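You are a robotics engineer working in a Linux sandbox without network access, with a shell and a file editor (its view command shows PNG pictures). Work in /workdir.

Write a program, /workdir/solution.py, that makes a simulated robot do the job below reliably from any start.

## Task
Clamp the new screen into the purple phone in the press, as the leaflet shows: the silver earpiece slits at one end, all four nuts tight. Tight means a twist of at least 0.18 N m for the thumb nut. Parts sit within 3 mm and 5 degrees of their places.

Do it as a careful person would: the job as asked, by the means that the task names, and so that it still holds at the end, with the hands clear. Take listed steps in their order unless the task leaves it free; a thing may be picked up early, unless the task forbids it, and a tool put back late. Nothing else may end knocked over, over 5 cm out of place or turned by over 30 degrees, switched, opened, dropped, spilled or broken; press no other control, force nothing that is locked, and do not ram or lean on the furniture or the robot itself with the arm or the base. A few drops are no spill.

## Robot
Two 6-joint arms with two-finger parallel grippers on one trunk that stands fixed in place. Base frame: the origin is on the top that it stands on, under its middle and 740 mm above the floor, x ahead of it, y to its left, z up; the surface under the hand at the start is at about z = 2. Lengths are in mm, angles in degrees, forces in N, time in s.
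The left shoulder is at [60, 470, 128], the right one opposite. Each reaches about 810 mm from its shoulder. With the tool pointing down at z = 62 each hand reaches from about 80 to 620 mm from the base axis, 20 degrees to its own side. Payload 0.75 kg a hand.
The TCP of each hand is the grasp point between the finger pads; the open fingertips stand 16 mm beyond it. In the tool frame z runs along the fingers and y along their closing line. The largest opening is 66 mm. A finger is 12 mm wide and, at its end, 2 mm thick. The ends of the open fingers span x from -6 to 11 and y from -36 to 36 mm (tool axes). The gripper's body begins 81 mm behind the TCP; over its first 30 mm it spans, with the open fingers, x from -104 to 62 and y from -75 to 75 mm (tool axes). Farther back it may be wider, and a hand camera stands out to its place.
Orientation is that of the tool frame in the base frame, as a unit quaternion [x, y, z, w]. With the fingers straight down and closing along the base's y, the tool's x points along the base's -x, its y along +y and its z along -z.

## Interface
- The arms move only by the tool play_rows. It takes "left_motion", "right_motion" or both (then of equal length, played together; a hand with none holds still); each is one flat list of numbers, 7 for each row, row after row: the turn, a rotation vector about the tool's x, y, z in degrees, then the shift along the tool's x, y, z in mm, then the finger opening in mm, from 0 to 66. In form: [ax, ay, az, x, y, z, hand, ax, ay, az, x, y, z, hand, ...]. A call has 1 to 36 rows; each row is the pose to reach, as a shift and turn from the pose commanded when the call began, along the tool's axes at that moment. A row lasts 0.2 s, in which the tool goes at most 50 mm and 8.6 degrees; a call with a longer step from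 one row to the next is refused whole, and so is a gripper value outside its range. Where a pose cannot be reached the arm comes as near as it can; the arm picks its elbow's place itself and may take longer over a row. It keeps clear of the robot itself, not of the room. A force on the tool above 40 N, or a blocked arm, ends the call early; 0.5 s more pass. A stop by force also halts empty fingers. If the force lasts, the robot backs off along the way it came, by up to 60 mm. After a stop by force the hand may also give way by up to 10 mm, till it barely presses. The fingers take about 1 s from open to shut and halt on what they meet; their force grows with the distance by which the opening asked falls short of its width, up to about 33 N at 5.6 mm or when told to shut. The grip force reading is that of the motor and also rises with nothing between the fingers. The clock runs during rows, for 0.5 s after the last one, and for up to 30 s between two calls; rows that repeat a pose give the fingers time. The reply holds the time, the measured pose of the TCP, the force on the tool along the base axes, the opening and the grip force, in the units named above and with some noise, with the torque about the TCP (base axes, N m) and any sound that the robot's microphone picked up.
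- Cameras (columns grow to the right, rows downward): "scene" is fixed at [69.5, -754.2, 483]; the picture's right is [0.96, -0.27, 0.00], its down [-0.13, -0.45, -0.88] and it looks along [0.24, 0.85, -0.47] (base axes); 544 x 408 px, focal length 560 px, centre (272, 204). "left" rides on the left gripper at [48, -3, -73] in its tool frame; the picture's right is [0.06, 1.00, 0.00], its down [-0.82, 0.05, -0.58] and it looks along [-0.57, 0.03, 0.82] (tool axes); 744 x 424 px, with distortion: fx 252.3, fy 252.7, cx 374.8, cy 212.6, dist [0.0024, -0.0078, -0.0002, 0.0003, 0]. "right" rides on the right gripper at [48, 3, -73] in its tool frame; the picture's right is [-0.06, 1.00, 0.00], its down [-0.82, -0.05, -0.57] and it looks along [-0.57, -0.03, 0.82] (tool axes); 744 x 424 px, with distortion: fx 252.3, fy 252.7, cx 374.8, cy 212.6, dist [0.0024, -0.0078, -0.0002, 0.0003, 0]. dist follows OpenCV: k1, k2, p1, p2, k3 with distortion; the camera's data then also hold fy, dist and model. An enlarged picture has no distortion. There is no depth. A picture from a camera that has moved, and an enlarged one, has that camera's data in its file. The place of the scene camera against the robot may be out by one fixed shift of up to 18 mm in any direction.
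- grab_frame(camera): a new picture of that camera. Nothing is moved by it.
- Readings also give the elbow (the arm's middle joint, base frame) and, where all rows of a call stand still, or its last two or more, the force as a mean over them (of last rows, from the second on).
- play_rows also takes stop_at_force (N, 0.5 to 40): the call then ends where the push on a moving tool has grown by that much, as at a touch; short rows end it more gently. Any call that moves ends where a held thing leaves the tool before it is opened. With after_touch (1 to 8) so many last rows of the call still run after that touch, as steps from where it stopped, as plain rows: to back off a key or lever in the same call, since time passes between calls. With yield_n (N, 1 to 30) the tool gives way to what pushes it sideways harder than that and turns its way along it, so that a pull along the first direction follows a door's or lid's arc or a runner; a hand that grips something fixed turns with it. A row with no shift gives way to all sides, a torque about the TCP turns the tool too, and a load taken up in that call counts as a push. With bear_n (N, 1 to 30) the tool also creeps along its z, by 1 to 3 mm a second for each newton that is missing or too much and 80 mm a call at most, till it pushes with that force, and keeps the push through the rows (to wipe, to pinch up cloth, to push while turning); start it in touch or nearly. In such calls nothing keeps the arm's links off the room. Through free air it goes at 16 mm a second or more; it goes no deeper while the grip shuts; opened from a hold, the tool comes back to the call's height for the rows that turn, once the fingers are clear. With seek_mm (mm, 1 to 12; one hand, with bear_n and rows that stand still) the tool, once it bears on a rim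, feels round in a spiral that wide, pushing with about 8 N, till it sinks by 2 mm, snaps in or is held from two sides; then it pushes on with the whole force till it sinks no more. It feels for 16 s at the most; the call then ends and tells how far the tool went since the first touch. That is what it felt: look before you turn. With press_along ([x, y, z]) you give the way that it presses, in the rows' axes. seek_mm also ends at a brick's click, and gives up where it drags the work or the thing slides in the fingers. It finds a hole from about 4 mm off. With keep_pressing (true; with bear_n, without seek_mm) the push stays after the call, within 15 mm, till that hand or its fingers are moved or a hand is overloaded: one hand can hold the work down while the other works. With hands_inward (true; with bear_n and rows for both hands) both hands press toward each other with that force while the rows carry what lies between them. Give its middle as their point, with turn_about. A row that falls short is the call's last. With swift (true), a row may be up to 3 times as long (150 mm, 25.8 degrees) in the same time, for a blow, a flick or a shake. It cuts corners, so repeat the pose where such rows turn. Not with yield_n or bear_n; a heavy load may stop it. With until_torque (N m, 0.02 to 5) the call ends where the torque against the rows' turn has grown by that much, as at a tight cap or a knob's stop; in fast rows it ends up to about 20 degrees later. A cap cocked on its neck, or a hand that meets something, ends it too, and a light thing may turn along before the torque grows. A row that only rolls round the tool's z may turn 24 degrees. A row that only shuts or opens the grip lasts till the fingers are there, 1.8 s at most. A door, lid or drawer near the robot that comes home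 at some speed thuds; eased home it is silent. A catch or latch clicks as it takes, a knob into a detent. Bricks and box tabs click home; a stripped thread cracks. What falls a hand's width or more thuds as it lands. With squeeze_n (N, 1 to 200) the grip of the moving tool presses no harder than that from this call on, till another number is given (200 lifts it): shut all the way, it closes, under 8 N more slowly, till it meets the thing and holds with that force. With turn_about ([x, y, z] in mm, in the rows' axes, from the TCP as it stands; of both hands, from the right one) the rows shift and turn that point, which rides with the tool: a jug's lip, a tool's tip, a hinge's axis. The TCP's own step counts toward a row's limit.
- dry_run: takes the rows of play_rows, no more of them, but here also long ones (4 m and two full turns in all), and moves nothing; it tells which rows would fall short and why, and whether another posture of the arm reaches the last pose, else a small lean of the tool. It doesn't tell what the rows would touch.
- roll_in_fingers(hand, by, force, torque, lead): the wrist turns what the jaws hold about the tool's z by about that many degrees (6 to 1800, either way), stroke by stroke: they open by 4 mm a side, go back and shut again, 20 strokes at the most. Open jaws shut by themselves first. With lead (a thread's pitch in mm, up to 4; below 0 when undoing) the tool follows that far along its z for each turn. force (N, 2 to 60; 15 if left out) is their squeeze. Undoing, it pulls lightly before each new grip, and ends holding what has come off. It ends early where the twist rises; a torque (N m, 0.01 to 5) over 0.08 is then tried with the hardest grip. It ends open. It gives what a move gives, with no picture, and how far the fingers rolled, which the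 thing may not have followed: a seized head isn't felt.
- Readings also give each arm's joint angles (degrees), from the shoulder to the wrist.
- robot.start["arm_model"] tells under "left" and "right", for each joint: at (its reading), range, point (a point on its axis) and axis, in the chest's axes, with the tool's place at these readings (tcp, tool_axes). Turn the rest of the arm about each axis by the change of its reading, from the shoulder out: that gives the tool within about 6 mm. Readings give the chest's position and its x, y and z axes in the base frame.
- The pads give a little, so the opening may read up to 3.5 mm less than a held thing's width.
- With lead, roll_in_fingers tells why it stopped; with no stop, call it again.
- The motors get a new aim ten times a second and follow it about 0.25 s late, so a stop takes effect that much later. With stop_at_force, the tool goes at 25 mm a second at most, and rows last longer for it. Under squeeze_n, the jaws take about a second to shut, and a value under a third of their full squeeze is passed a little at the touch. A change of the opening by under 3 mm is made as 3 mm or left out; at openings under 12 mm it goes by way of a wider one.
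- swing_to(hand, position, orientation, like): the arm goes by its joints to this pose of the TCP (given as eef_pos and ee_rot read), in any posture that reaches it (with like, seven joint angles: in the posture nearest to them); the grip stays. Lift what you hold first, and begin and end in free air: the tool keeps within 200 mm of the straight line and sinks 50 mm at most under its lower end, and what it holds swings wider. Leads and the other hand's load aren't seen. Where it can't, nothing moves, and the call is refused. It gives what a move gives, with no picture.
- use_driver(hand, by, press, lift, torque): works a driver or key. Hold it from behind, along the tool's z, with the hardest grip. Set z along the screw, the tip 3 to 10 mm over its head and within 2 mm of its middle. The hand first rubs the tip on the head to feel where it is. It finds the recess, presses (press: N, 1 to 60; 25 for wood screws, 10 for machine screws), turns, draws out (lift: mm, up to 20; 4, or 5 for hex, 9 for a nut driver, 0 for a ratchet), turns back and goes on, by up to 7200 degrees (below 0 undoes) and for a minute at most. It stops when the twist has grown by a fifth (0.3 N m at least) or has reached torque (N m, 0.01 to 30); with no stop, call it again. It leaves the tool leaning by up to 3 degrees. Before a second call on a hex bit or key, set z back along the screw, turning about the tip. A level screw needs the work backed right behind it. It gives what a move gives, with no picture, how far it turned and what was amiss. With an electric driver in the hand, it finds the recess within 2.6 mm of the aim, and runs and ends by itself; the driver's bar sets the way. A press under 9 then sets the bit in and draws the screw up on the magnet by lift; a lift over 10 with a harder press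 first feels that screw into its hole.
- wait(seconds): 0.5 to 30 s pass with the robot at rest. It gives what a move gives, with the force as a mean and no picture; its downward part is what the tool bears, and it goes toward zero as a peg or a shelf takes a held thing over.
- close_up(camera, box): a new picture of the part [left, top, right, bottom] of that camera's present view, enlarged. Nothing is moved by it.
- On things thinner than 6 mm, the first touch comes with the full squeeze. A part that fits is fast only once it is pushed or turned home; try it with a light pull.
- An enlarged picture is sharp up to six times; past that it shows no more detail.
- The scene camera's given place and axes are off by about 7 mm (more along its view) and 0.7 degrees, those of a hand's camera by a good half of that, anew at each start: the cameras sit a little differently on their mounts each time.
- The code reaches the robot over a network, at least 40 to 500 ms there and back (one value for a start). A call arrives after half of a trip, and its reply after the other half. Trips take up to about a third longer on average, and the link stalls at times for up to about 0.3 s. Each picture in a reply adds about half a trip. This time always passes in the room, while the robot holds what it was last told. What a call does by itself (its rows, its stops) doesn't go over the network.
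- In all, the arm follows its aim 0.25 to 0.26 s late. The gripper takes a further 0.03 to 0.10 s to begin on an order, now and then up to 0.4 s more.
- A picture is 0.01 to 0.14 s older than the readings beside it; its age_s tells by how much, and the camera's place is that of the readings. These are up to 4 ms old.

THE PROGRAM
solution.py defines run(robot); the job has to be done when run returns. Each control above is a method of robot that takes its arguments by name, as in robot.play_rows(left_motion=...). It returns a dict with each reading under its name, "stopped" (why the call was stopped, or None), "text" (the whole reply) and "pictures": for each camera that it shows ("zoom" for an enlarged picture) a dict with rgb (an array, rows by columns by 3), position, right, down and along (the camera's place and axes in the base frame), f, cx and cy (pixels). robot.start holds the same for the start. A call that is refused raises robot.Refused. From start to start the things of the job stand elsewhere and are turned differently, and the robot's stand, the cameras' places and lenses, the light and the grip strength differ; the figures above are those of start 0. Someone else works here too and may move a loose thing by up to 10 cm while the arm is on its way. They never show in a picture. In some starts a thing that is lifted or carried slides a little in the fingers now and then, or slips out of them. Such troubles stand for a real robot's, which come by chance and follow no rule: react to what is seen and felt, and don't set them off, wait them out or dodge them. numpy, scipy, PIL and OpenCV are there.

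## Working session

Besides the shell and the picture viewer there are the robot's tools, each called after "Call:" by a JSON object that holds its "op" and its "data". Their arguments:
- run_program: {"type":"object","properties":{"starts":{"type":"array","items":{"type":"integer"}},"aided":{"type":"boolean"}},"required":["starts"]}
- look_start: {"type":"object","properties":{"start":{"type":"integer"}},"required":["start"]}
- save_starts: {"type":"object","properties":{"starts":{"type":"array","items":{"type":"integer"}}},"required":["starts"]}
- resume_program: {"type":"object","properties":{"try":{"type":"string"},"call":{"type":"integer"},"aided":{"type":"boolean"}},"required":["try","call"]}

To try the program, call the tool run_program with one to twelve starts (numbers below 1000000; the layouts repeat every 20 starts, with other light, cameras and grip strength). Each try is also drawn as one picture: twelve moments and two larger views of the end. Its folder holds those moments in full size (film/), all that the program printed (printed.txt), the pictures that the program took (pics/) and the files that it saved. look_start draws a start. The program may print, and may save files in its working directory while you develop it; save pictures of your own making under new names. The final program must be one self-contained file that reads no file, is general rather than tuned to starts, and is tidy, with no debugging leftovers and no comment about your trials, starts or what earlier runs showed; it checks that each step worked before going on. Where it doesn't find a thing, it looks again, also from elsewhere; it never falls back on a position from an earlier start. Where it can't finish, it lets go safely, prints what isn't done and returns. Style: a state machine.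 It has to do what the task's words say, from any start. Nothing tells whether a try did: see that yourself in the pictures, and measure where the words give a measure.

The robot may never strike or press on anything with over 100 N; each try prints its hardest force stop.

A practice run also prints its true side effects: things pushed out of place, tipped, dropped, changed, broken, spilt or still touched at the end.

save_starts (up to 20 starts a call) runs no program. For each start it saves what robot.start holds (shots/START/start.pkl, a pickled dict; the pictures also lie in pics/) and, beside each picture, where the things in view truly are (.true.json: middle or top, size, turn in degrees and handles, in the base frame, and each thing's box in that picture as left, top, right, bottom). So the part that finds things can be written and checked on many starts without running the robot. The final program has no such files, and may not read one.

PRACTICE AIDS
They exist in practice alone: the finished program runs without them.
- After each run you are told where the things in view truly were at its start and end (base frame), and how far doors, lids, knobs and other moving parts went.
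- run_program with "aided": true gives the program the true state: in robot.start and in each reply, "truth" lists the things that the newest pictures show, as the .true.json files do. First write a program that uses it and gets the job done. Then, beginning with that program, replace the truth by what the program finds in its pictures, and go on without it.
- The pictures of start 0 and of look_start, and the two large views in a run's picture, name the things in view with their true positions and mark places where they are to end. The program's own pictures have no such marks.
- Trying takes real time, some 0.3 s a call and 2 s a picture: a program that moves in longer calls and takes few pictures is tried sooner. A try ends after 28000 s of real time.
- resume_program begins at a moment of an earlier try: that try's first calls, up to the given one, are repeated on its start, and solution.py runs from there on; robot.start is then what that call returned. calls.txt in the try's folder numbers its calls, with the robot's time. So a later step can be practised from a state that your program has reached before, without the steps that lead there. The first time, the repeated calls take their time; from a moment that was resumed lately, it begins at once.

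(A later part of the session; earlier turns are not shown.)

Call:
{"op": "run_program", "data": {"starts": [109,110,111,112,113,114,115,116,117,118,119,120], "aided": false}}

```text
start 109: the program ran to its end; ended at 1608 s after 1029 calls; force stops 0; side effects: none; picture: runs/062_start109/film.png
truly, at the start (base frame, mm): corner stop middle [229.0, 214.0, 8.0], turned -9.0 degrees; corner stop middle [169.0, 230.0, 8.0], turned -170.0 degrees; corner stop middle [380.0, 309.0, 8.0], turned -59.0 degrees; corner stop middle [265.0, 278.0, 8.0], turned -111.0 degrees; base pad middle [370.0, 102.0, 12.0], turned -90.0 degrees; glued phone body middle [391.0, 220.0, 6.0], turned 1.0 degrees; new screen middle [369.0, -42.0, 10.0], turned -89.0 degrees; top pad middle [380.0, -205.0, 6.0], turned -94.0 degrees; pressure plate middle [155.0, -197.0, 19.0], turned -15.0 degrees; nylon spacer middle [323.0, 295.0, 7.0], turned 53.0 degrees; nylon spacer middle [169.0, 304.0, 7.0], turned -55.0 degrees; nylon spacer middle [432.0, 102.0, 7.0], turned -118.0 degrees; nylon spacer middle [428.0, 139.0, 7.0], turned 8.0 degrees; thumb nut middle [436.0, 16.0, 9.0], turned -97.0 degrees; thumb nut middle [427.0, -42.0, 9.0], turned -93.0 degrees; thumb nut middle [437.0, -93.0, 9.0], turned -95.0 degrees
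truly, at the end (base frame, mm): corner stop middle [282.0, 93.0, 24.0], turned 1.0 degrees; corner stop middle [218.0, 94.0, 24.0], turned 90.0 degrees; corner stop middle [281.0, -35.0, 24.0], turned -91.0 degrees; corner stop middle [218.0, -35.0, 24.0], turned 180.0 degrees; base pad middle [251.0, 30.0, 20.0], turned -90.0 degrees; glued phone body middle [251.0, 30.0, 27.0], turned -90.0 degrees; new screen middle [251.0, 30.0, 30.0], turned -91.0 degrees; top pad middle [250.0, 30.0, 35.0], turned -91.0 degrees; pressure plate middle [250.0, 30.0, 57.0], turned 89.0 degrees; nylon spacer middle [204.0, -2.0, 54.0], turned 41.0 degrees; nylon spacer middle [295.0, -2.0, 54.0], turned 158.0 degrees; thumb nut middle [296.0, 62.0, 66.0], turned 14.0 degrees; thumb nut middle [204.0, 62.0, 66.0], turned -154.0 degrees; thumb nut middle [296.0, -2.0, 66.0], turned -41.0 degrees; thumb nut middle [204.0, -2.0, 66.0], turned -178.0 degrees; mist bottle middle [300.0, -365.0, 50.0], turned -90.0 degrees
Setback in insert: the thumb nut does not go in
Done: the screen is clamped and all four nuts are tight.

start 110: the program ran to its end; ended at 1695 s after 948 calls; force stops 0; side effects: none; picture: runs/062_start110/film.png
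truly, at the start (base frame, mm): corner stop middle [154.0, -61.0, 8.0], turned 108.0 degrees; corner stop middle [399.0, 195.0, 8.0], turned 37.0 degrees; corner stop middle [267.0, 267.0, 8.0], turned -147.0 degrees; corner stop middle [131.0, 269.0, 8.0], turned 71.0 degrees; base pad middle [324.0, 154.0, 12.0], turned -88.0 degrees; glued phone body middle [292.0, 376.0, 6.0], turned -79.0 degrees; new screen middle [320.0, 8.0, 10.0], turned -90.0 degrees; top pad middle [312.0, -191.0, 6.0], turned -97.0 degrees; pressure plate middle [136.0, -198.0, 20.0], turned -56.0 degrees; nylon spacer middle [389.0, 303.0, 7.0], turned 145.0 degrees; nylon spacer middle [380.0, 352.0, 7.0], turned 163.0 degrees; nylon spacer middle [200.0, 325.0, 7.0], turned 149.0 degrees; nylon spacer middle [382.0, -214.0, 7.0], turned -136.0 degrees; thumb nut middle [388.0, 78.0, 9.0], turned -156.0 degrees; thumb nut middle [411.0, -4.0, 9.0], turned -90.0 degrees; thumb nut middle [382.0, -62.0, 9.0], turned -45.0 degrees
truly, at the end (base frame, mm): corner stop middle [169.0, 3.0, 24.0], turned 92.0 degrees; corner stop middle [232.0, 144.0, 24.0], turned 0.0 degrees; corner stop middle [231.0, 16.0, 24.0], turned -89.0 degrees; corner stop middle [169.0, 144.0, 24.0], turned 90.0 degrees; glued phone body middle [200.0, 80.0, 27.0], turned -90.0 degrees; new screen middle [200.0, 80.0, 30.0], turned -91.0 degrees; top pad middle [200.0, 80.0, 35.0], turned -90.0 degrees; pressure plate middle [200.0, 79.0, 57.0], turned -90.0 degrees; nylon spacer middle [245.0, 48.0, 54.0], turned -23.0 degrees; nylon spacer middle [154.0, 49.0, 54.0], turned -139.0 degrees; thumb nut middle [154.0, 112.0, 66.0], turned -119.0 degrees; thumb nut middle [246.0, 112.0, 66.0], turned 154.0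 degrees; thumb nut middle [154.0, 48.0, 66.0], turned -98.0 degrees; thumb nut middle [246.0, 48.0, 66.0], turned -17.0 degrees; lens cloth middle [306.0, -571.0, 20.0], its own corners [[214.0, -540.0, 6.0], [228.0, -619.0, 13.0], [384.0, -572.0, 3.0], [337.0, -466.0, 3.0]], 27% lying open; dust brush middle [350.0, -368.0, 7.0], turned 0.0 degrees
The base pad does not sit well.
A corner stop has been turned.
Done: the screen is clamped and all four nuts are tight.

start 111: the program ran to its end; ended at 1672 s after 996 calls; force stops 0; side effects: none; picture: runs/062_start111/film.png
truly, at the start (base frame, mm): corner stop middle [402.0, 309.0, 8.0], turned -169.0 degrees; corner stop middle [257.0, 386.0, 8.0], turned 45.0 degrees; corner stop middle [159.0, 318.0, 7.0], turned 82.0 degrees; corner stop middle [249.0, 278.0, 8.0], turned -134.0 degrees; base pad middle [370.0, 202.0, 12.0], turned -90.0 degrees; glued phone body middle [354.0, 429.0, 6.0], turned -91.0 degrees; new screen middle [370.0, 58.0, 10.0], turned -90.0 degrees; top pad middle [426.0, -186.0, 6.0], turned -179.0 degrees; pressure plate middle [214.0, -131.0, 20.0], turned 171.0 degrees; nylon spacer middle [316.0, 295.0, 7.0], turned 115.0 degrees; nylon spacer middle [267.0, -35.0, 7.0], turned 55.0 degrees; nylon spacer middle [424.0, 427.0, 7.0], turned -105.0 degrees; nylon spacer middle [430.0, 213.0, 7.0], turned 44.0 degrees; thumb nut middle [435.0, 96.0, 9.0], turned -90.0 degrees; thumb nut middle [447.0, 35.0, 9.0], turned -86.0 degrees; thumb nut middle [390.0, -40.0, 9.0], turned -74.0 degrees
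truly, at the end (base frame, mm): corner stop middle [219.0, 194.0, 24.0], turned 90.0 degrees; corner stop middle [281.0, 195.0, 24.0], turned 1.0 degrees; corner stop middle [281.0, 66.0, 24.0], turned -90.0 degrees; corner stop middle [219.0, 66.0, 24.0], turned 180.0 degrees; base pad middle [250.0, 130.0, 20.0], turned -90.0 degrees; glued phone body middle [250.0, 130.0, 27.0], turned -90.0 degrees; new screen middle [250.0, 129.0, 30.0], turned -90.0 degrees; top pad middle [250.0, 128.0, 35.0], turned 90.0 degrees; pressure plate middle [251.0, 130.0, 57.0], turned -90.0 degrees; nylon spacer middle [205.0, 98.0, 54.0], turned -172.0 degrees; nylon spacer middle [204.0, 162.0, 54.0], turned 43.0 degrees; nylon spacer middle [296.0, 98.0, 54.0], turned 87.0 degrees; nylon spacer middle [297.0, 162.0, 54.0], turned -6.0 degrees; thumb nut middle [296.0, 162.0, 66.0], turned -155.0 degrees; thumb nut middle [296.0, 98.0, 66.0], turned -127.0 degrees; thumb nut middle [204.0, 162.0, 66.0], turned -119.0 degrees
Setback in grasp: the left arm was stopped: stopped in row 6 (left hand): the held thing left the tool; the commanded pose is now the measured one
Looking for the screen again.
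Setback in insert: the pressure plate does not go in
Done: the screen is clamped and all four nuts are tight.

start 112: the program ran to its end; ended at 1765 s after 1088 calls; force stops 0; side effects: none; picture: runs/062_start112/film.png
truly, at the start (base frame, mm): corner stop middle [123.0, 315.0, 8.0], turned 109.0 degrees; corner stop middle [130.0, 179.0, 8.0], turned 83.0 degrees; corner stop middle [379.0, 231.0, 8.0], turned -35.0 degrees; corner stop middle [181.0, 242.0, 8.0], turned 168.0 degrees; base pad middle [322.0, 107.0, 12.0], turned -91.0 degrees; glued phone body middle [305.0, 252.0, 6.0], turned -90.0 degrees; new screen middle [320.0, -42.0, 10.0], turned -90.0 degrees; top pad middle [239.0, -188.0, 6.0], turned -99.0 degrees; pressure plate middle [122.0, -229.0, 20.0], turned 4.0 degrees; nylon spacer middle [431.0, 308.0, 6.0], turned 88.0 degrees; nylon spacer middle [198.0, 168.0, 7.0], turned -73.0 degrees; nylon spacer middle [381.0, 139.0, 7.0], turned 2.0 degrees; thumb nut middle [400.0, 6.0, 9.0], turned -100.0 degrees; thumb nut middle [379.0, -60.0, 9.0], turned -98.0 degrees; thumb nut middle [393.0, -125.0, 9.0], turned -104.0 degrees; thumb nut middle [428.0, -229.0, 8.0], turned -163.0 degrees
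truly, at the end (base frame, mm): corner stop middle [168.0, -34.0, 24.0], turned -180.0 degrees; corner stop middle [168.0, 95.0, 24.0], turned 88.0 degrees; corner stop middle [231.0, 95.0, 24.0], turned 0.0 degrees; corner stop middle [231.0, -35.0, 24.0], turned -89.0 degrees; glued phone body middle [200.0, 31.0, 27.0], turned -90.0 degrees; new screen middle [200.0, 31.0, 30.0], turned -90.0 degrees; top pad middle [200.0, 31.0, 35.0], turned -90.0 degrees; pressure plate middle [200.0, 30.0, 57.0], turned 90.0 degrees; nylon spacer middle [155.0, -2.0, 54.0], turned 55.0 degrees; nylon spacer middle [246.0, -2.0, 54.0], turned -91.0 degrees; thumb nut middle [246.0, 62.0, 66.0], turned -13.0 degrees; thumb nut middle [246.0, -2.0, 66.0], turned -152.0 degrees; thumb nut middle [154.0, -2.0, 66.0], turned 102.0 degrees; thumb nut middle [154.0, 62.0, 66.0], turned -88.0 degrees; dust brush middle [350.0, -418.0, 7.0], turned 0.0 degrees; lens cloth middle [306.0, -621.0, 20.0], its own corners [[215.0, -589.0, 6.0], [228.0, -669.0, 13.0], [384.0, -622.0, 3.0], [338.0, -516.0, 3.0]], 27% lying open
Setback in align: the left arm was stopped: stopped in row 5 (left hand): the held thing left the tool; the commanded pose is now the measured one
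Looking for the phone again.
The phone does not sit well.
Setback in bring: the right arm was stopped: stopped in row 5 (right hand): the held thing left the tool; the commanded pose is now the measured one
Looking for the phone again.
The phone does not sit well.
The top pad does not sit well.
Setback in grasp: the right arm was stopped: stopped in row 6 (right hand): the held thing left the tool; the commanded pose is now the measured one
Looking for the thumb nut again.
Looking for the thumb nut again.
Looking for the thumb nut again.
Looking for the thumb nut again.
Done: the screen is clamped and all four nuts are tight.

start 113: the program ran to its end; ended at 1742 s after 1125 calls; force stops 0; side effects: none; picture: runs/062_start113/film.png
truly, at the start (base frame, mm): corner stop middle [116.0, 246.0, 8.0], turned 136.0 degrees; corner stop middle [176.0, 169.0, 8.0], turned -76.0 degrees; corner stop middle [106.0, 183.0, 7.0], turned 129.0 degrees; corner stop middle [208.0, 231.0, 8.0], turned 151.0 degrees; base pad middle [320.0, 106.0, 12.0], turned -81.0 degrees; glued phone body middle [335.0, 236.0, 6.0], turned -5.0 degrees; new screen middle [320.0, -42.0, 10.0], turned -90.0 degrees; top pad middle [283.0, -227.0, 6.0], turned -101.0 degrees; pressure plate middle [121.0, -244.0, 20.0], turned 2.0 degrees; nylon spacer middle [397.0, 153.0, 7.0], turned -129.0 degrees; nylon spacer middle [311.0, 350.0, 5.0], turned 176.0 degrees; nylon spacer middle [244.0, 279.0, 7.0], turned -82.0 degrees; nylon spacer middle [387.0, 109.0, 7.0], turned -77.0 degrees; thumb nut middle [395.0, -12.0, 9.0], turned 81.0 degrees; thumb nut middle [407.0, -97.0, 9.0], turned 178.0 degrees; thumb nut middle [395.0, -166.0, 9.0], turned -134.0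 degrees
truly, at the end (base frame, mm): corner stop middle [169.0, -34.0, 24.0], turned -180.0 degrees; corner stop middle [231.0, -35.0, 24.0], turned -90.0 degrees; corner stop middle [231.0, 95.0, 24.0], turned -1.0 degrees; corner stop middle [169.0, 94.0, 24.0], turned 90.0 degrees; base pad middle [200.0, 31.0, 20.0], turned 90.0 degrees; glued phone body middle [200.0, 30.0, 27.0], turned -90.0 degrees; new screen middle [200.0, 31.0, 30.0], turned -90.0 degrees; top pad middle [200.0, 29.0, 35.0], turned -90.0 degrees; pressure plate middle [200.0, 30.0, 57.0], turned 90.0 degrees; nylon spacer middle [155.0, -2.0, 54.0], turned 34.0 degrees; nylon spacer middle [246.0, -1.0, 54.0], turned -8.0 degrees; nylon spacer middle [246.0, 63.0, 54.0], turned -165.0 degrees; thumb nut middle [246.0, -2.0, 66.0], turned -76.0 degrees; thumb nut middle [246.0, 62.0, 66.0], turned -119.0 degrees; thumb nut middle [154.0, 62.0, 66.0], turned 4.0 degrees; thumb nut middle [154.0, -2.0, 66.0], turned 24.0 degrees
Setback in insert: the corner stop does not go in
Setback in insert: the pressure plate does not go in
Setback in insert: the pressure plate does not go in
Setback in insert: the thumb nut does not go in
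Setback in insert: the thumb nut does not go in
Done: the screen is clamped and all four nuts are tight.

start 114: the program ran to its end; ended at 1882 s after 1041 calls; force stops 0; side effects: none; picture: runs/062_start114/film.png
truly, at the start (base frame, mm): corner stop middle [285.0, 324.0, 8.0], turned -121.0 degrees; corner stop middle [174.0, 365.0, 8.0], turned 67.0 degrees; corner stop middle [184.0, 286.0, 8.0], turned 6.0 degrees; corner stop middle [237.0, 364.0, 8.0], turned -87.0 degrees; base pad middle [370.0, 202.0, 12.0], turned -90.0 degrees; glued phone body middle [356.0, 364.0, 6.0], turned -86.0 degrees; new screen middle [370.0, 58.0, 10.0], turned -90.0 degrees; top pad middle [424.0, -173.0, 6.0], turned -129.0 degrees; pressure plate middle [230.0, -144.0, 20.0], turned -1.0 degrees; nylon spacer middle [446.0, 273.0, 7.0], turned 78.0 degrees; nylon spacer middle [285.0, 394.0, 7.0], turned -109.0 degrees; nylon spacer middle [455.0, 185.0, 7.0], turned -135.0 degrees; nylon spacer middle [427.0, 349.0, 7.0], turned 61.0 degrees; thumb nut middle [449.0, 111.0, 9.0], turned -74.0 degrees; thumb nut middle [441.0, 58.0, 9.0], turned -96.0 degrees; thumb nut middle [457.0, 6.0, 9.0], turned -155.0 degrees
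truly, at the end (base frame, mm): corner stop middle [219.0, 194.0, 24.0], turned 90.0 degrees; corner stop middle [281.0, 65.0, 24.0], turned -89.0 degrees; corner stop middle [219.0, 65.0, 24.0], turned 178.0 degrees; base pad middle [251.0, 128.0, 20.0], turned -90.0 degrees; glued phone body middle [251.0, 130.0, 27.0], turned -90.0 degrees; new screen middle [251.0, 129.0, 30.0], turned -90.0 degrees; top pad middle [250.0, 130.0, 35.0], turned 90.0 degrees; pressure plate middle [250.0, 130.0, 57.0], turned -89.0 degrees; nylon spacer middle [204.0, 99.0, 54.0], turned -109.0 degrees; nylon spacer middle [296.0, 163.0, 54.0], turned 163.0 degrees; nylon spacer middle [296.0, 98.0, 54.0], turned 166.0 degrees; nylon spacer middle [203.0, 161.0, 54.0], turned 8.0 degrees; thumb nut middle [204.0, 162.0, 66.0], turned -4.0 degrees; thumb nut middle [296.0, 98.0, 66.0], turned -118.0 degrees; thumb nut middle [204.0, 98.0, 66.0], turned 174.0 degrees; thumb nut middle [296.0, 162.0, 66.0], turned -117.0 degrees
Looking for the phone again.
Done: the screen is clamped and all four nuts are tight.

start 115: the program ran to its end; ended at 1566 s after 956 calls; force stops 0; side effects: none; picture: runs/062_start115/film.png
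truly, at the start (base frame, mm): corner stop middle [115.0, 254.0, 8.0], turned 63.0 degrees; corner stop middle [103.0, 142.0, 7.0], turned -137.0 degrees; corner stop middle [169.0, 223.0, 8.0], turned -14.0 degrees; corner stop middle [106.0, -13.0, 7.0], turned -12.0 degrees; base pad middle [320.0, 152.0, 12.0], turned -90.0 degrees; glued phone body middle [352.0, 308.0, 6.0], turned -108.0 degrees; new screen middle [320.0, 8.0, 10.0], turned -90.0 degrees; top pad middle [337.0, -189.0, 6.0], turned -78.0 degrees; pressure plate middle [169.0, -183.0, 20.0], turned 34.0 degrees; nylon spacer middle [141.0, 360.0, 7.0], turned -11.0 degrees; nylon spacer middle [386.0, 179.0, 7.0], turned 143.0 degrees; nylon spacer middle [179.0, 319.0, 7.0], turned -114.0 degrees; nylon spacer middle [221.0, 258.0, 7.0], turned -112.0 degrees; thumb nut middle [394.0, 129.0, 9.0], turned -114.0 degrees; thumb nut middle [385.0, 56.0, 9.0], turned -103.0 degrees; thumb nut middle [379.0, -38.0, 9.0], turned -92.0 degrees
truly, at the end (base frame, mm): corner stop middle [232.0, 143.0, 24.0], turned -1.0 degrees; corner stop middle [230.0, 14.0, 24.0], turned -90.0 degrees; corner stop middle [168.0, 15.0, 24.0], turned 179.0 degrees; corner stop middle [169.0, 143.0, 24.0], turned 89.0 degrees; base pad middle [200.0, 79.0, 20.0], turned -91.0 degrees; glued phone body middle [200.0, 79.0, 27.0], turned -91.0 degrees; new screen middle [200.0, 79.0, 30.0], turned -91.0 degrees; top pad middle [199.0, 79.0, 35.0], turned -91.0 degrees; pressure plate middle [200.0, 80.0, 57.0], turned 89.0 degrees; nylon spacer middle [154.0, 48.0, 54.0], turned 96.0 degrees; nylon spacer middle [246.0, 110.0, 54.0], turned 120.0 degrees; nylon spacer middle [245.0, 47.0, 54.0], turned 73.0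 degrees; thumb nut middle [154.0, 111.0, 66.0], turned -7.0 degrees; thumb nut middle [246.0, 111.0, 66.0], turned -161.0 degrees; thumb nut middle [153.0, 47.0, 66.0], turned -117.0 degrees; thumb nut middle [245.0, 47.0, 66.0], turned -156.0 degrees
Setback in insert: the thumb nut does not go in
Done: the screen is clamped and all four nuts are tight.

start 116: the program ran to its end; ended at 1696 s after 1009 calls; force stops 0; side effects: none; picture: runs/062_start116/film.png
truly, at the start (base frame, mm): corner stop middle [454.0, 323.0, 8.0], turned 110.0 degrees; corner stop middle [279.0, 294.0, 8.0], turned -171.0 degrees; corner stop middle [234.0, 216.0, 8.0], turned 15.0 degrees; corner stop middle [514.0, 308.0, 8.0], turned 88.0 degrees; base pad middle [426.0, 113.0, 12.0], turned -90.0 degrees; glued phone body middle [440.0, 248.0, 6.0], turned 0.0 degrees; new screen middle [415.0, -37.0, 10.0], turned -89.0 degrees; top pad middle [402.0, -259.0, 6.0], turned -169.0 degrees; pressure plate middle [233.0, -187.0, 20.0], turned -37.0 degrees; nylon spacer middle [208.0, 265.0, 6.0], turned 100.0 degrees; nylon spacer middle [306.0, 206.0, 7.0], turned -142.0 degrees; nylon spacer middle [333.0, 307.0, 7.0], turned 92.0 degrees; nylon spacer middle [510.0, 135.0, 7.0], turned -65.0 degrees; thumb nut middle [488.0, 48.0, 9.0], turned -108.0 degrees; thumb nut middle [486.0, -26.0, 9.0], turned -95.0 degrees; thumb nut middle [405.0, -150.0, 9.0], turned -89.0 degrees
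truly, at the end (base frame, mm): corner stop middle [332.0, 94.0, 24.0], turned 0.0 degrees; corner stop middle [269.0, -35.0, 24.0], turned 180.0 degrees; corner stop middle [331.0, -35.0, 24.0], turned -90.0 degrees; corner stop middle [269.0, 94.0, 24.0], turned 90.0 degrees; base pad middle [301.0, 29.0, 20.0], turned -90.0 degrees; glued phone body middle [300.0, 30.0, 27.0], turned -90.0 degrees; new screen middle [300.0, 30.0, 30.0], turned -90.0 degrees; top pad middle [300.0, 31.0, 35.0], turned 90.0 degrees; pressure plate middle [299.0, 30.0, 57.0], turned -90.0 degrees; nylon spacer middle [253.0, 62.0, 54.0], turned 96.0 degrees; nylon spacer middle [345.0, 63.0, 54.0], turned 123.0 degrees; nylon spacer middle [346.0, -1.0, 54.0], turned -90.0 degrees; thumb nut middle [346.0, 62.0, 66.0], turned 152.0 degrees; thumb nut middle [254.0, 62.0, 66.0], turned -124.0 degrees; thumb nut middle [254.0, -2.0, 66.0], turned -87.0 degrees; thumb nut middle [346.0, -2.0, 66.0], turned -80.0 degrees
Setback in insert: the thumb nut does not go in
Done: the screen is clamped and all four nuts are tight.

start 117: the program ran to its end; ended at 1586 s after 983 calls; force stops 0; side effects: none; picture: runs/062_start117/film.png
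truly, at the start (base frame, mm): corner stop middle [484.0, 215.0, 8.0], turned -2.0 degrees; corner stop middle [242.0, 369.0, 8.0], turned -23.0 degrees; corner stop middle [352.0, 400.0, 7.0], turned 165.0 degrees; corner stop middle [265.0, 221.0, 8.0], turned 148.0 degrees; base pad middle [418.0, 157.0, 12.0], turned -93.0 degrees; glued phone body middle [405.0, 302.0, 6.0], turned -90.0 degrees; new screen middle [420.0, 8.0, 10.0], turned -90.0 degrees; top pad middle [344.0, -140.0, 6.0], turned -88.0 degrees; pressure plate middle [213.0, -124.0, 20.0], turned 58.0 degrees; nylon spacer middle [535.0, 378.0, 5.0], turned -37.0 degrees; nylon spacer middle [290.0, 326.0, 7.0], turned 54.0 degrees; nylon spacer middle [493.0, 382.0, 7.0], turned -73.0 degrees; nylon spacer middle [291.0, 371.0, 7.0], turned -90.0 degrees; thumb nut middle [493.0, 115.0, 9.0], turned 127.0 degrees; thumb nut middle [485.0, 16.0, 9.0], turned -157.0 degrees; thumb nut middle [485.0, -46.0, 9.0], turned -82.0 degrees
truly, at the end (base frame, mm): corner stop middle [329.0, 142.0, 24.0], turned 1.0 degrees; corner stop middle [332.0, 13.0, 24.0], turned -88.0 degrees; corner stop middle [267.0, 140.0, 24.0], turned 91.0 degrees; corner stop middle [270.0, 12.0, 24.0], turned -179.0 degrees; base pad middle [300.0, 77.0, 20.0], turned -88.0 degrees; glued phone body middle [300.0, 77.0, 27.0], turned -89.0 degrees; new screen middle [300.0, 76.0, 30.0], turned -89.0 degrees; top pad middle [300.0, 77.0, 35.0], turned -89.0 degrees; pressure plate middle [301.0, 76.0, 57.0], turned 91.0 degrees; nylon spacer middle [346.0, 46.0, 54.0], turned 104.0 degrees; nylon spacer middle [255.0, 43.0, 54.0], turned 107.0 degrees; nylon spacer middle [253.0, 107.0, 54.0], turned -93.0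 degrees; nylon spacer middle [345.0, 109.0, 54.0], turned 174.0 degrees; thumb nut middle [345.0, 110.0, 66.0], turned 144.0 degrees; thumb nut middle [253.0, 108.0, 66.0], turned 167.0 degrees; thumb nut middle [346.0, 46.0, 66.0], turned -80.0 degrees
Setback in insert: the thumb nut does not go in
Done: the screen is clamped and all four nuts are tight.

start 118: the program ran to its end; ended at 1866 s after 1040 calls; force stops 0; side effects: none; picture: runs/062_start118/film.png
truly, at the start (base frame, mm): corner stop middle [178.0, 352.0, 8.0], turned -176.0 degrees; corner stop middle [157.0, 271.0, 7.0], turned 89.0 degrees; corner stop middle [287.0, 337.0, 8.0], turned 38.0 degrees; corner stop middle [268.0, 271.0, 8.0], turned 164.0 degrees; base pad middle [370.0, 202.0, 12.0], turned -90.0 degrees; glued phone body middle [406.0, 445.0, 6.0], turned -83.0 degrees; new screen middle [374.0, 54.0, 10.0], turned -91.0 degrees; top pad middle [461.0, -179.0, 6.0], turned -153.0 degrees; pressure plate middle [155.0, -67.0, 19.0], turned -72.0 degrees; nylon spacer middle [462.0, 343.0, 7.0], turned -5.0 degrees; nylon spacer middle [434.0, 268.0, 7.0], turned 122.0 degrees; nylon spacer middle [422.0, 307.0, 7.0], turned 6.0 degrees; nylon spacer middle [455.0, 176.0, 7.0], turned 6.0 degrees; thumb nut middle [435.0, 129.0, 9.0], turned 168.0 degrees; thumb nut middle [307.0, -34.0, 9.0], turned -59.0 degrees; thumb nut middle [457.0, 4.0, 9.0], turned -93.0 degrees
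truly, at the end (base frame, mm): corner stop middle [218.0, 66.0, 24.0], turned -177.0 degrees; corner stop middle [219.0, 195.0, 24.0], turned 91.0 degrees; corner stop middle [281.0, 195.0, 24.0], turned -1.0 degrees; corner stop middle [281.0, 65.0, 24.0], turned -89.0 degrees; base pad middle [249.0, 131.0, 20.0], turned -90.0 degrees; glued phone body middle [249.0, 131.0, 27.0], turned -91.0 degrees; new screen middle [248.0, 131.0, 30.0], turned -91.0 degrees; top pad middle [250.0, 130.0, 35.0], turned -90.0 degrees; pressure plate middle [251.0, 130.0, 57.0], turned -90.0 degrees; nylon spacer middle [296.0, 99.0, 54.0], turned -98.0 degrees; nylon spacer middle [296.0, 163.0, 54.0], turned 96.0 degrees; nylon spacer middle [204.0, 99.0, 54.0], turned -174.0 degrees; thumb nut middle [296.0, 98.0, 66.0], turned 47.0 degrees; thumb nut middle [204.0, 162.0, 66.0], turned -52.0 degrees; thumb nut middle [204.0, 98.0, 66.0], turned -89.0 degrees; thumb nut middle [296.0, 162.0, 66.0], turned -71.0 degrees
Setback in bring: the left arm was stopped: stopped in row 12 (left hand): the held thing left the tool; the commanded pose is now the measured one
Looking for the screen again.
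The screen does not sit well.
The screen does not sit well.
The screen does not sit well.
Setback in insert: the pressure plate does not go in
Done: the screen is clamped and all four nuts are tight.

start 119: the program ran to its end; ended at 1819 s after 1022 calls; force stops 0; side effects: none; picture: runs/062_start119/film.png
truly, at the start (base frame, mm): corner stop middle [397.0, 278.0, 8.0], turned -1.0 degrees; corner stop middle [384.0, 121.0, 8.0], turned -173.0 degrees; corner stop middle [253.0, 349.0, 7.0], turned -116.0 degrees; corner stop middle [162.0, 185.0, 8.0], turned 93.0 degrees; base pad middle [320.0, 102.0, 12.0], turned -90.0 degrees; glued phone body middle [293.0, 250.0, 6.0], turned -89.0 degrees; new screen middle [320.0, -42.0, 10.0], turned -90.0 degrees; top pad middle [270.0, -256.0, 6.0], turned -86.0 degrees; pressure plate middle [118.0, -220.0, 20.0], turned 91.0 degrees; nylon spacer middle [197.0, 326.0, 7.0], turned 9.0 degrees; nylon spacer middle [219.0, 285.0, 7.0], turned -100.0 degrees; nylon spacer middle [410.0, 69.0, 7.0], turned 113.0 degrees; nylon spacer middle [127.0, -105.0, 7.0], turned 105.0 degrees; thumb nut middle [394.0, 21.0, 9.0], turned -79.0 degrees; thumb nut middle [297.0, -159.0, 9.0], turned -117.0 degrees; thumb nut middle [396.0, -151.0, 9.0], turned 114.0 degrees
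truly, at the end (base frame, mm): corner stop middle [169.0, -34.0, 24.0], turned -180.0 degrees; corner stop middle [232.0, 94.0, 24.0], turned 0.0 degrees; corner stop middle [232.0, -34.0, 24.0], turned -90.0 degrees; corner stop middle [169.0, 94.0, 24.0], turned 90.0 degrees; base pad middle [201.0, 30.0, 20.0], turned -90.0 degrees; glued phone body middle [200.0, 30.0, 27.0], turned -90.0 degrees; new screen middle [200.0, 30.0, 30.0], turned -90.0 degrees; top pad middle [200.0, 30.0, 35.0], turned -90.0 degrees; pressure plate middle [199.0, 31.0, 57.0], turned 90.0 degrees; nylon spacer middle [246.0, 63.0, 54.0], turned -52.0 degrees; nylon spacer middle [246.0, -1.0, 54.0], turned -109.0 degrees; nylon spacer middle [154.0, -2.0, 54.0], turned 172.0 degrees; thumb nut middle [246.0, 62.0, 66.0], turned 90.0 degrees; thumb nut middle [246.0, -2.0, 66.0], turned -52.0 degrees; thumb nut middle [154.0, 62.0, 66.0], turned -80.0 degrees; thumb nut middle [154.0, -2.0, 66.0], turned 90.0 degrees
Looking for the spacer again.
Done: the screen is clamped and all four nuts are tight.

start 120: the program ran to its end; ended at 1719 s after 960 calls; force stops 0; side effects: none; picture: runs/062_start120/film.png
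truly, at the start (base frame, mm): corner stop middle [361.0, 214.0, 8.0], turned -88.0 degrees; corner stop middle [437.0, 103.0, 8.0], turned 122.0 degrees; corner stop middle [480.0, 288.0, 7.0], turned -128.0 degrees; corner stop middle [276.0, 224.0, 8.0], turned 40.0 degrees; base pad middle [365.0, 111.0, 12.0], turned -88.0 degrees; glued phone body middle [344.0, 328.0, 6.0], turned -96.0 degrees; new screen middle [369.0, -32.0, 10.0], turned -88.0 degrees; top pad middle [419.0, -248.0, 6.0], turned 160.0 degrees; pressure plate middle [175.0, -229.0, 20.0], turned -68.0 degrees; nylon spacer middle [444.0, 154.0, 7.0], turned 106.0 degrees; nylon spacer middle [221.0, 287.0, 7.0], turned -163.0 degrees; nylon spacer middle [244.0, -113.0, 7.0], turned -107.0 degrees; nylon spacer middle [321.0, -198.0, 7.0], turned -167.0 degrees; thumb nut middle [457.0, 49.0, 9.0], turned -97.0 degrees; thumb nut middle [460.0, -9.0, 9.0], turned -85.0 degrees; thumb nut middle [448.0, -65.0, 9.0], turned -121.0 degrees
truly, at the end (base frame, mm): corner stop middle [218.0, 94.0, 24.0], turned 90.0 degrees; corner stop middle [218.0, -34.0, 24.0], turned -180.0 degrees; corner stop middle [282.0, -35.0, 24.0], turned -90.0 degrees; corner stop middle [281.0, 94.0, 24.0], turned 0.0 degrees; glued phone body middle [251.0, 30.0, 27.0], turned -90.0 degrees; new screen middle [251.0, 30.0, 30.0], turned -90.0 degrees; top pad middle [250.0, 30.0, 35.0], turned -90.0 degrees; pressure plate middle [250.0, 29.0, 57.0], turned -90.0 degrees; nylon spacer middle [296.0, -3.0, 54.0], turned -49.0 degrees; nylon spacer middle [204.0, -3.0, 54.0], turned -142.0 degrees; thumb nut middle [296.0, 62.0, 66.0], turned -67.0 degrees; thumb nut middle [204.0, 62.0, 66.0], turned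 -133.0 degrees; thumb nut middle [204.0, -2.0, 66.0], turned 107.0 degrees; thumb nut middle [296.0, -2.0, 66.0], turned -19.0 degrees; mist bottle middle [300.0, -365.0, 50.0], turned -90.0 degrees; swab tube middle [245.0, -422.0, 36.0], turned -90.0 degrees
Setback in grasp: the left arm was stopped: stopped in row 6 (left hand): the held thing left the tool; the commanded pose is now the measured one
Looking for the base pad again.
Looking for the pressure plate again.
Done: the screen is clamped and all four nuts are tight.
```

```bash
cd /workdir; ls runs/062_start110 runs/062_start110/film; ls runs/062_start110/pics | grep png | wc -l; head -3 runs/062_start110/calls.txt | cut -c1-250; grep -n -E 'close_up|grab_frame' runs/062_start110/calls.txt | cut -c1-110 | sed -n 20,120p | awk '{printf "%s | ", $0} END {print ""}' | cut -c1-6000
```

```text
runs/062_start110:
calls.txt
film
film.png
pics
printed.txt
solution.py

runs/062_start110/film:
00_0s.png
01_45s.png
02_104s.png
03_171s.png
04_270s.png
05_422s.png
06_590s.png
07_769s.png
08_948s.png
09_1170s.png
10_1442s.png
11_1695s.png
252
1 0.9 s swing_to
2 4.2 s play_rows
3 5.2 s swing_to
42:42 96.6 s grab_frame | 45:45 107.8 s grab_frame | 46:46 108.2 s close_up | 47:47 108.9 s close_up | 48:48 110.1 s close_up | 49:49 110.9 s close_up | 50:50 111.5 s close_up | 51:51 112.1 s close_up | 52:52 112.7 s close_up | 53:53 113.2 s close_up | 54:54 113.6 s close_up | 56:56 116.8 s grab_frame | 57:57 117.3 s close_up | 58:58 118.0 s close_up | 59:59 119.2 s close_up | 60:60 120.1 s close_up | 61:61 120.8 s close_up | 62:62 121.4 s close_up | 63:63 121.9 s close_up | 65:65 125.1 s grab_frame | 66:66 125.7 s close_up | 67:67 126.6 s close_up | 68:68 127.3 s close_up | 71:71 135.3 s grab_frame | 72:72 135.8 s close_up | 73:73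 136.7 s close_up | 74:74 137.3 s close_up | 75:75 138.0 s close_up | 77:77 142.2 s grab_frame | 78:78 142.7 s close_up | 79:79 143.6 s close_up | 81:81 146.6 s grab_frame | 82:82 147.3 s close_up | 84:84 152.1 s close_up | 86:86 154.1 s close_up | 92:92 164.2 s close_up | 93:93 164.6 s close_up | 94:94 165.3 s grab_frame | 96:96 167.6 s close_up | 97:97 168.0 s close_up | 98:98 168.7 s grab_frame | 109:109 187.3 s close_up | 110:110 187.8 s grab_frame | 113:113 201.4 s close_up | 115:115 203.4 s close_up | 121:121 213.9 s close_up | 122:122 214.3 s grab_frame | 124:124 216.6 s close_up | 125:125 217.0 s grab_frame | 132:132 228.2 s close_up | 133:133 228.7 s grab_frame | 135:135 234.7 s close_up | 137:137 236.8 s close_up | 143:143 248.9 s close_up | 144:144 249.3 s grab_frame | 147:147 253.3 s close_up | 148:148 253.8 s grab_frame | 155:155 265.0 s close_up | 156:156 265.4 s grab_frame | 158:158 269.9 s close_up | 160:160 271.9 s close_up | 167:167 284.6 s close_up | 168:168 285.0 s grab_frame | 170:170 287.3 s close_up | 171:171 287.7 s grab_frame | 181:181 306.1 s close_up | 182:182 306.6 s grab_frame | 184:184 310.6 s close_up | 186:186 312.6 s close_up | 192:192 322.9 s close_up | 193:193 323.4 s grab_frame | 195:195 325.6 s close_up | 196:196 326.0 s grab_frame | 206:206 343.2 s close_up | 207:207 343.7 s grab_frame | 210:210 355.1 s close_up | 212:212 357.1 s close_up | 222:222 372.9 s close_up | 223:223 373.3 s grab_frame | 225:225 375.6 s close_up | 226:226 376.0 s grab_frame | 238:238 396.3 s close_up | 239:239 396.8 s grab_frame | 242:242 407.7 s close_up | 244:244 409.9 s close_up | 250:250 422.2 s close_up | 251:251 422.6 s grab_frame | 253:253 424.9 s close_up | 254:254 425.3 s grab_frame | 261:261 435.9 s close_up | 262:262 436.4 s grab_frame | 264:264 441.2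 s close_up | 266:266 443.2 s close_up | 273:273 454.6 s close_up | 274:274 455.0 s grab_frame | 276:276 457.3 s close_up | 277:277 457.7 s grab_frame | 287:287 473.9 s close_up | 288:288 474.3 s grab_frame | 289:289 474.8 s close_up | 292:292 485.3 s close_up | 
```

View /workdir/runs/062_start110/film.png

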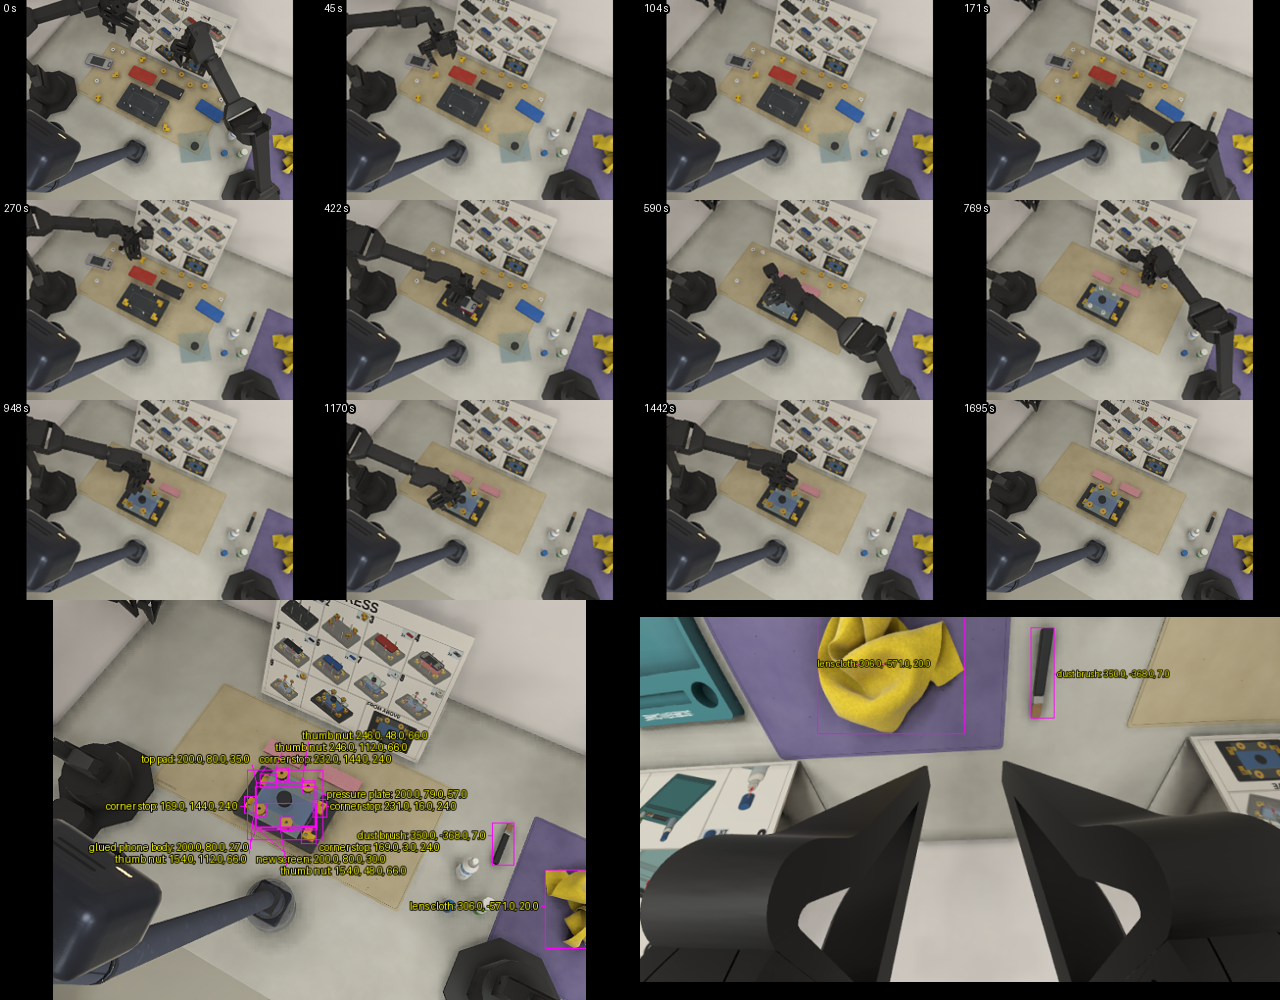

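```bash
cd /workdir; ls runs/062_start110/pics | grep png | sed -n 55,135p | tr '\n' ' '; echo; sed -n '288,350p' runs/062_start110/calls.txt | awk '{printf "%s:%s:%s | ", $1,$2,$4} END {print ""}'
```

```text
100_zoom.png 102_right.png 103_zoom.png 106_zoom.png 108_zoom.png 115_zoom.png 116_zoom.png 117_right.png 119_zoom.png 120_zoom.png 121_right.png 134_zoom.png 135_right.png 139_zoom.png 141_zoom.png 148_zoom.png 149_left.png 152_zoom.png 153_left.png 161_zoom.png 162_left.png 164_zoom.png 166_zoom.png 173_zoom.png 174_left.png 178_zoom.png 179_left.png 186_zoom.png 187_left.png 190_zoom.png 192_zoom.png 200_zoom.png 201_left.png 203_zoom.png 204_left.png 215_zoom.png 216_left.png 218_zoom.png 220_zoom.png 227_zoom.png 228_left.png 230_zoom.png 231_left.png 242_zoom.png 243_left.png 247_zoom.png 249_zoom.png 259_zoom.png 260_right.png 263_zoom.png 264_right.png 277_zoom.png 278_right.png 281_zoom.png 283_zoom.png 290_zoom.png 291_left.png 293_zoom.png 294_left.png 301_zoom.png 302_left.png 304_zoom.png 306_zoom.png 314_zoom.png 315_left.png 317_zoom.png 318_left.png 329_zoom.png 330_left.png 331_zoom.png 334_zoom.png 336_zoom.png 343_zoom.png 344_right.png 346_zoom.png 347_right.png 358_zoom.png 359_right.png 363_zoom.png 365_zoom.png 374_zoom.png 
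288:474.3:grab_frame | 289:474.8:close_up | 290:479.5:play_rows | 291:485.1:play_rows | 292:485.3:close_up | 293:487.1:play_rows | 294:487.4:close_up | 295:489.3:play_rows | 296:490.7:play_rows | 297:492.1:play_rows | 298:494.1:play_rows | 299:499.1:play_rows | 300:499.4:close_up | 301:499.8:grab_frame | 302:501.8:play_rows | 303:502.1:close_up | 304:502.5:grab_frame | 305:504.4:play_rows | 306:506.2:play_rows | 307:508.0:play_rows | 308:509.7:play_rows | 309:511.5:play_rows | 310:513.3:play_rows | 311:515.0:play_rows | 312:516.0:play_rows | 313:518.4:play_rows | 314:519.8:play_rows | 315:520.0:close_up | 316:520.5:grab_frame | 317:526.8:play_rows | 318:530.9:play_rows | 319:531.2:close_up | 320:534.6:play_rows | 321:534.9:close_up | 322:536.9:play_rows | 323:538.7:play_rows | 324:539.7:play_rows | 325:541.1:play_rows | 326:543.1:play_rows | 327:544.1:play_rows | 328:546.3:play_rows | 329:549.3:play_rows | 330:549.5:close_up | 331:554.4:play_rows | 332:558.8:play_rows | 333:559.0:close_up | 334:560.8:play_rows | 335:561.1:close_up | 336:563.1:play_rows | 337:564.9:play_rows | 338:566.9:play_rows | 339:568.4:play_rows | 340:570.4:play_rows | 341:575.2:play_rows | 342:575.5:close_up | 343:575.9:grab_frame | 344:577.9:play_rows | 345:579.7:play_rows | 346:580.0:close_up | 347:580.4:grab_frame | 348:582.3:play_rows | 349:584.1:play_rows | 350:586.9:play_rows | 
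```

```bash
cd /workdir; python3 - <<'E'
import cv2, numpy as np, glob
P='runs/062_start110/pics/'
fs=sorted(glob.glob(P+'*.png'))
sel=[f for f in fs if any(f.endswith(n+'.png') for n in ['106_zoom','134_zoom','135_right','243_left','278_right','302_left','359_right','363_zoom','365_zoom','374_zoom'])]
i=fs.index(P+'374_zoom.png'); sel+=fs[i+1:i+3]
ims=[]
for f in sel:
    im=cv2.imread(f); im=cv2.resize(im,(560,319)); cv2.putText(im,f.split('/')[-1],(5,20),0,0.6,(0,0,255),2); ims.append(im)
cv2.imwrite('tmp/m110.png',np.vstack([np.hstack(ims[k:k+3]) for k in range(0,12,3)]))
E
```

```text
(no output)
```

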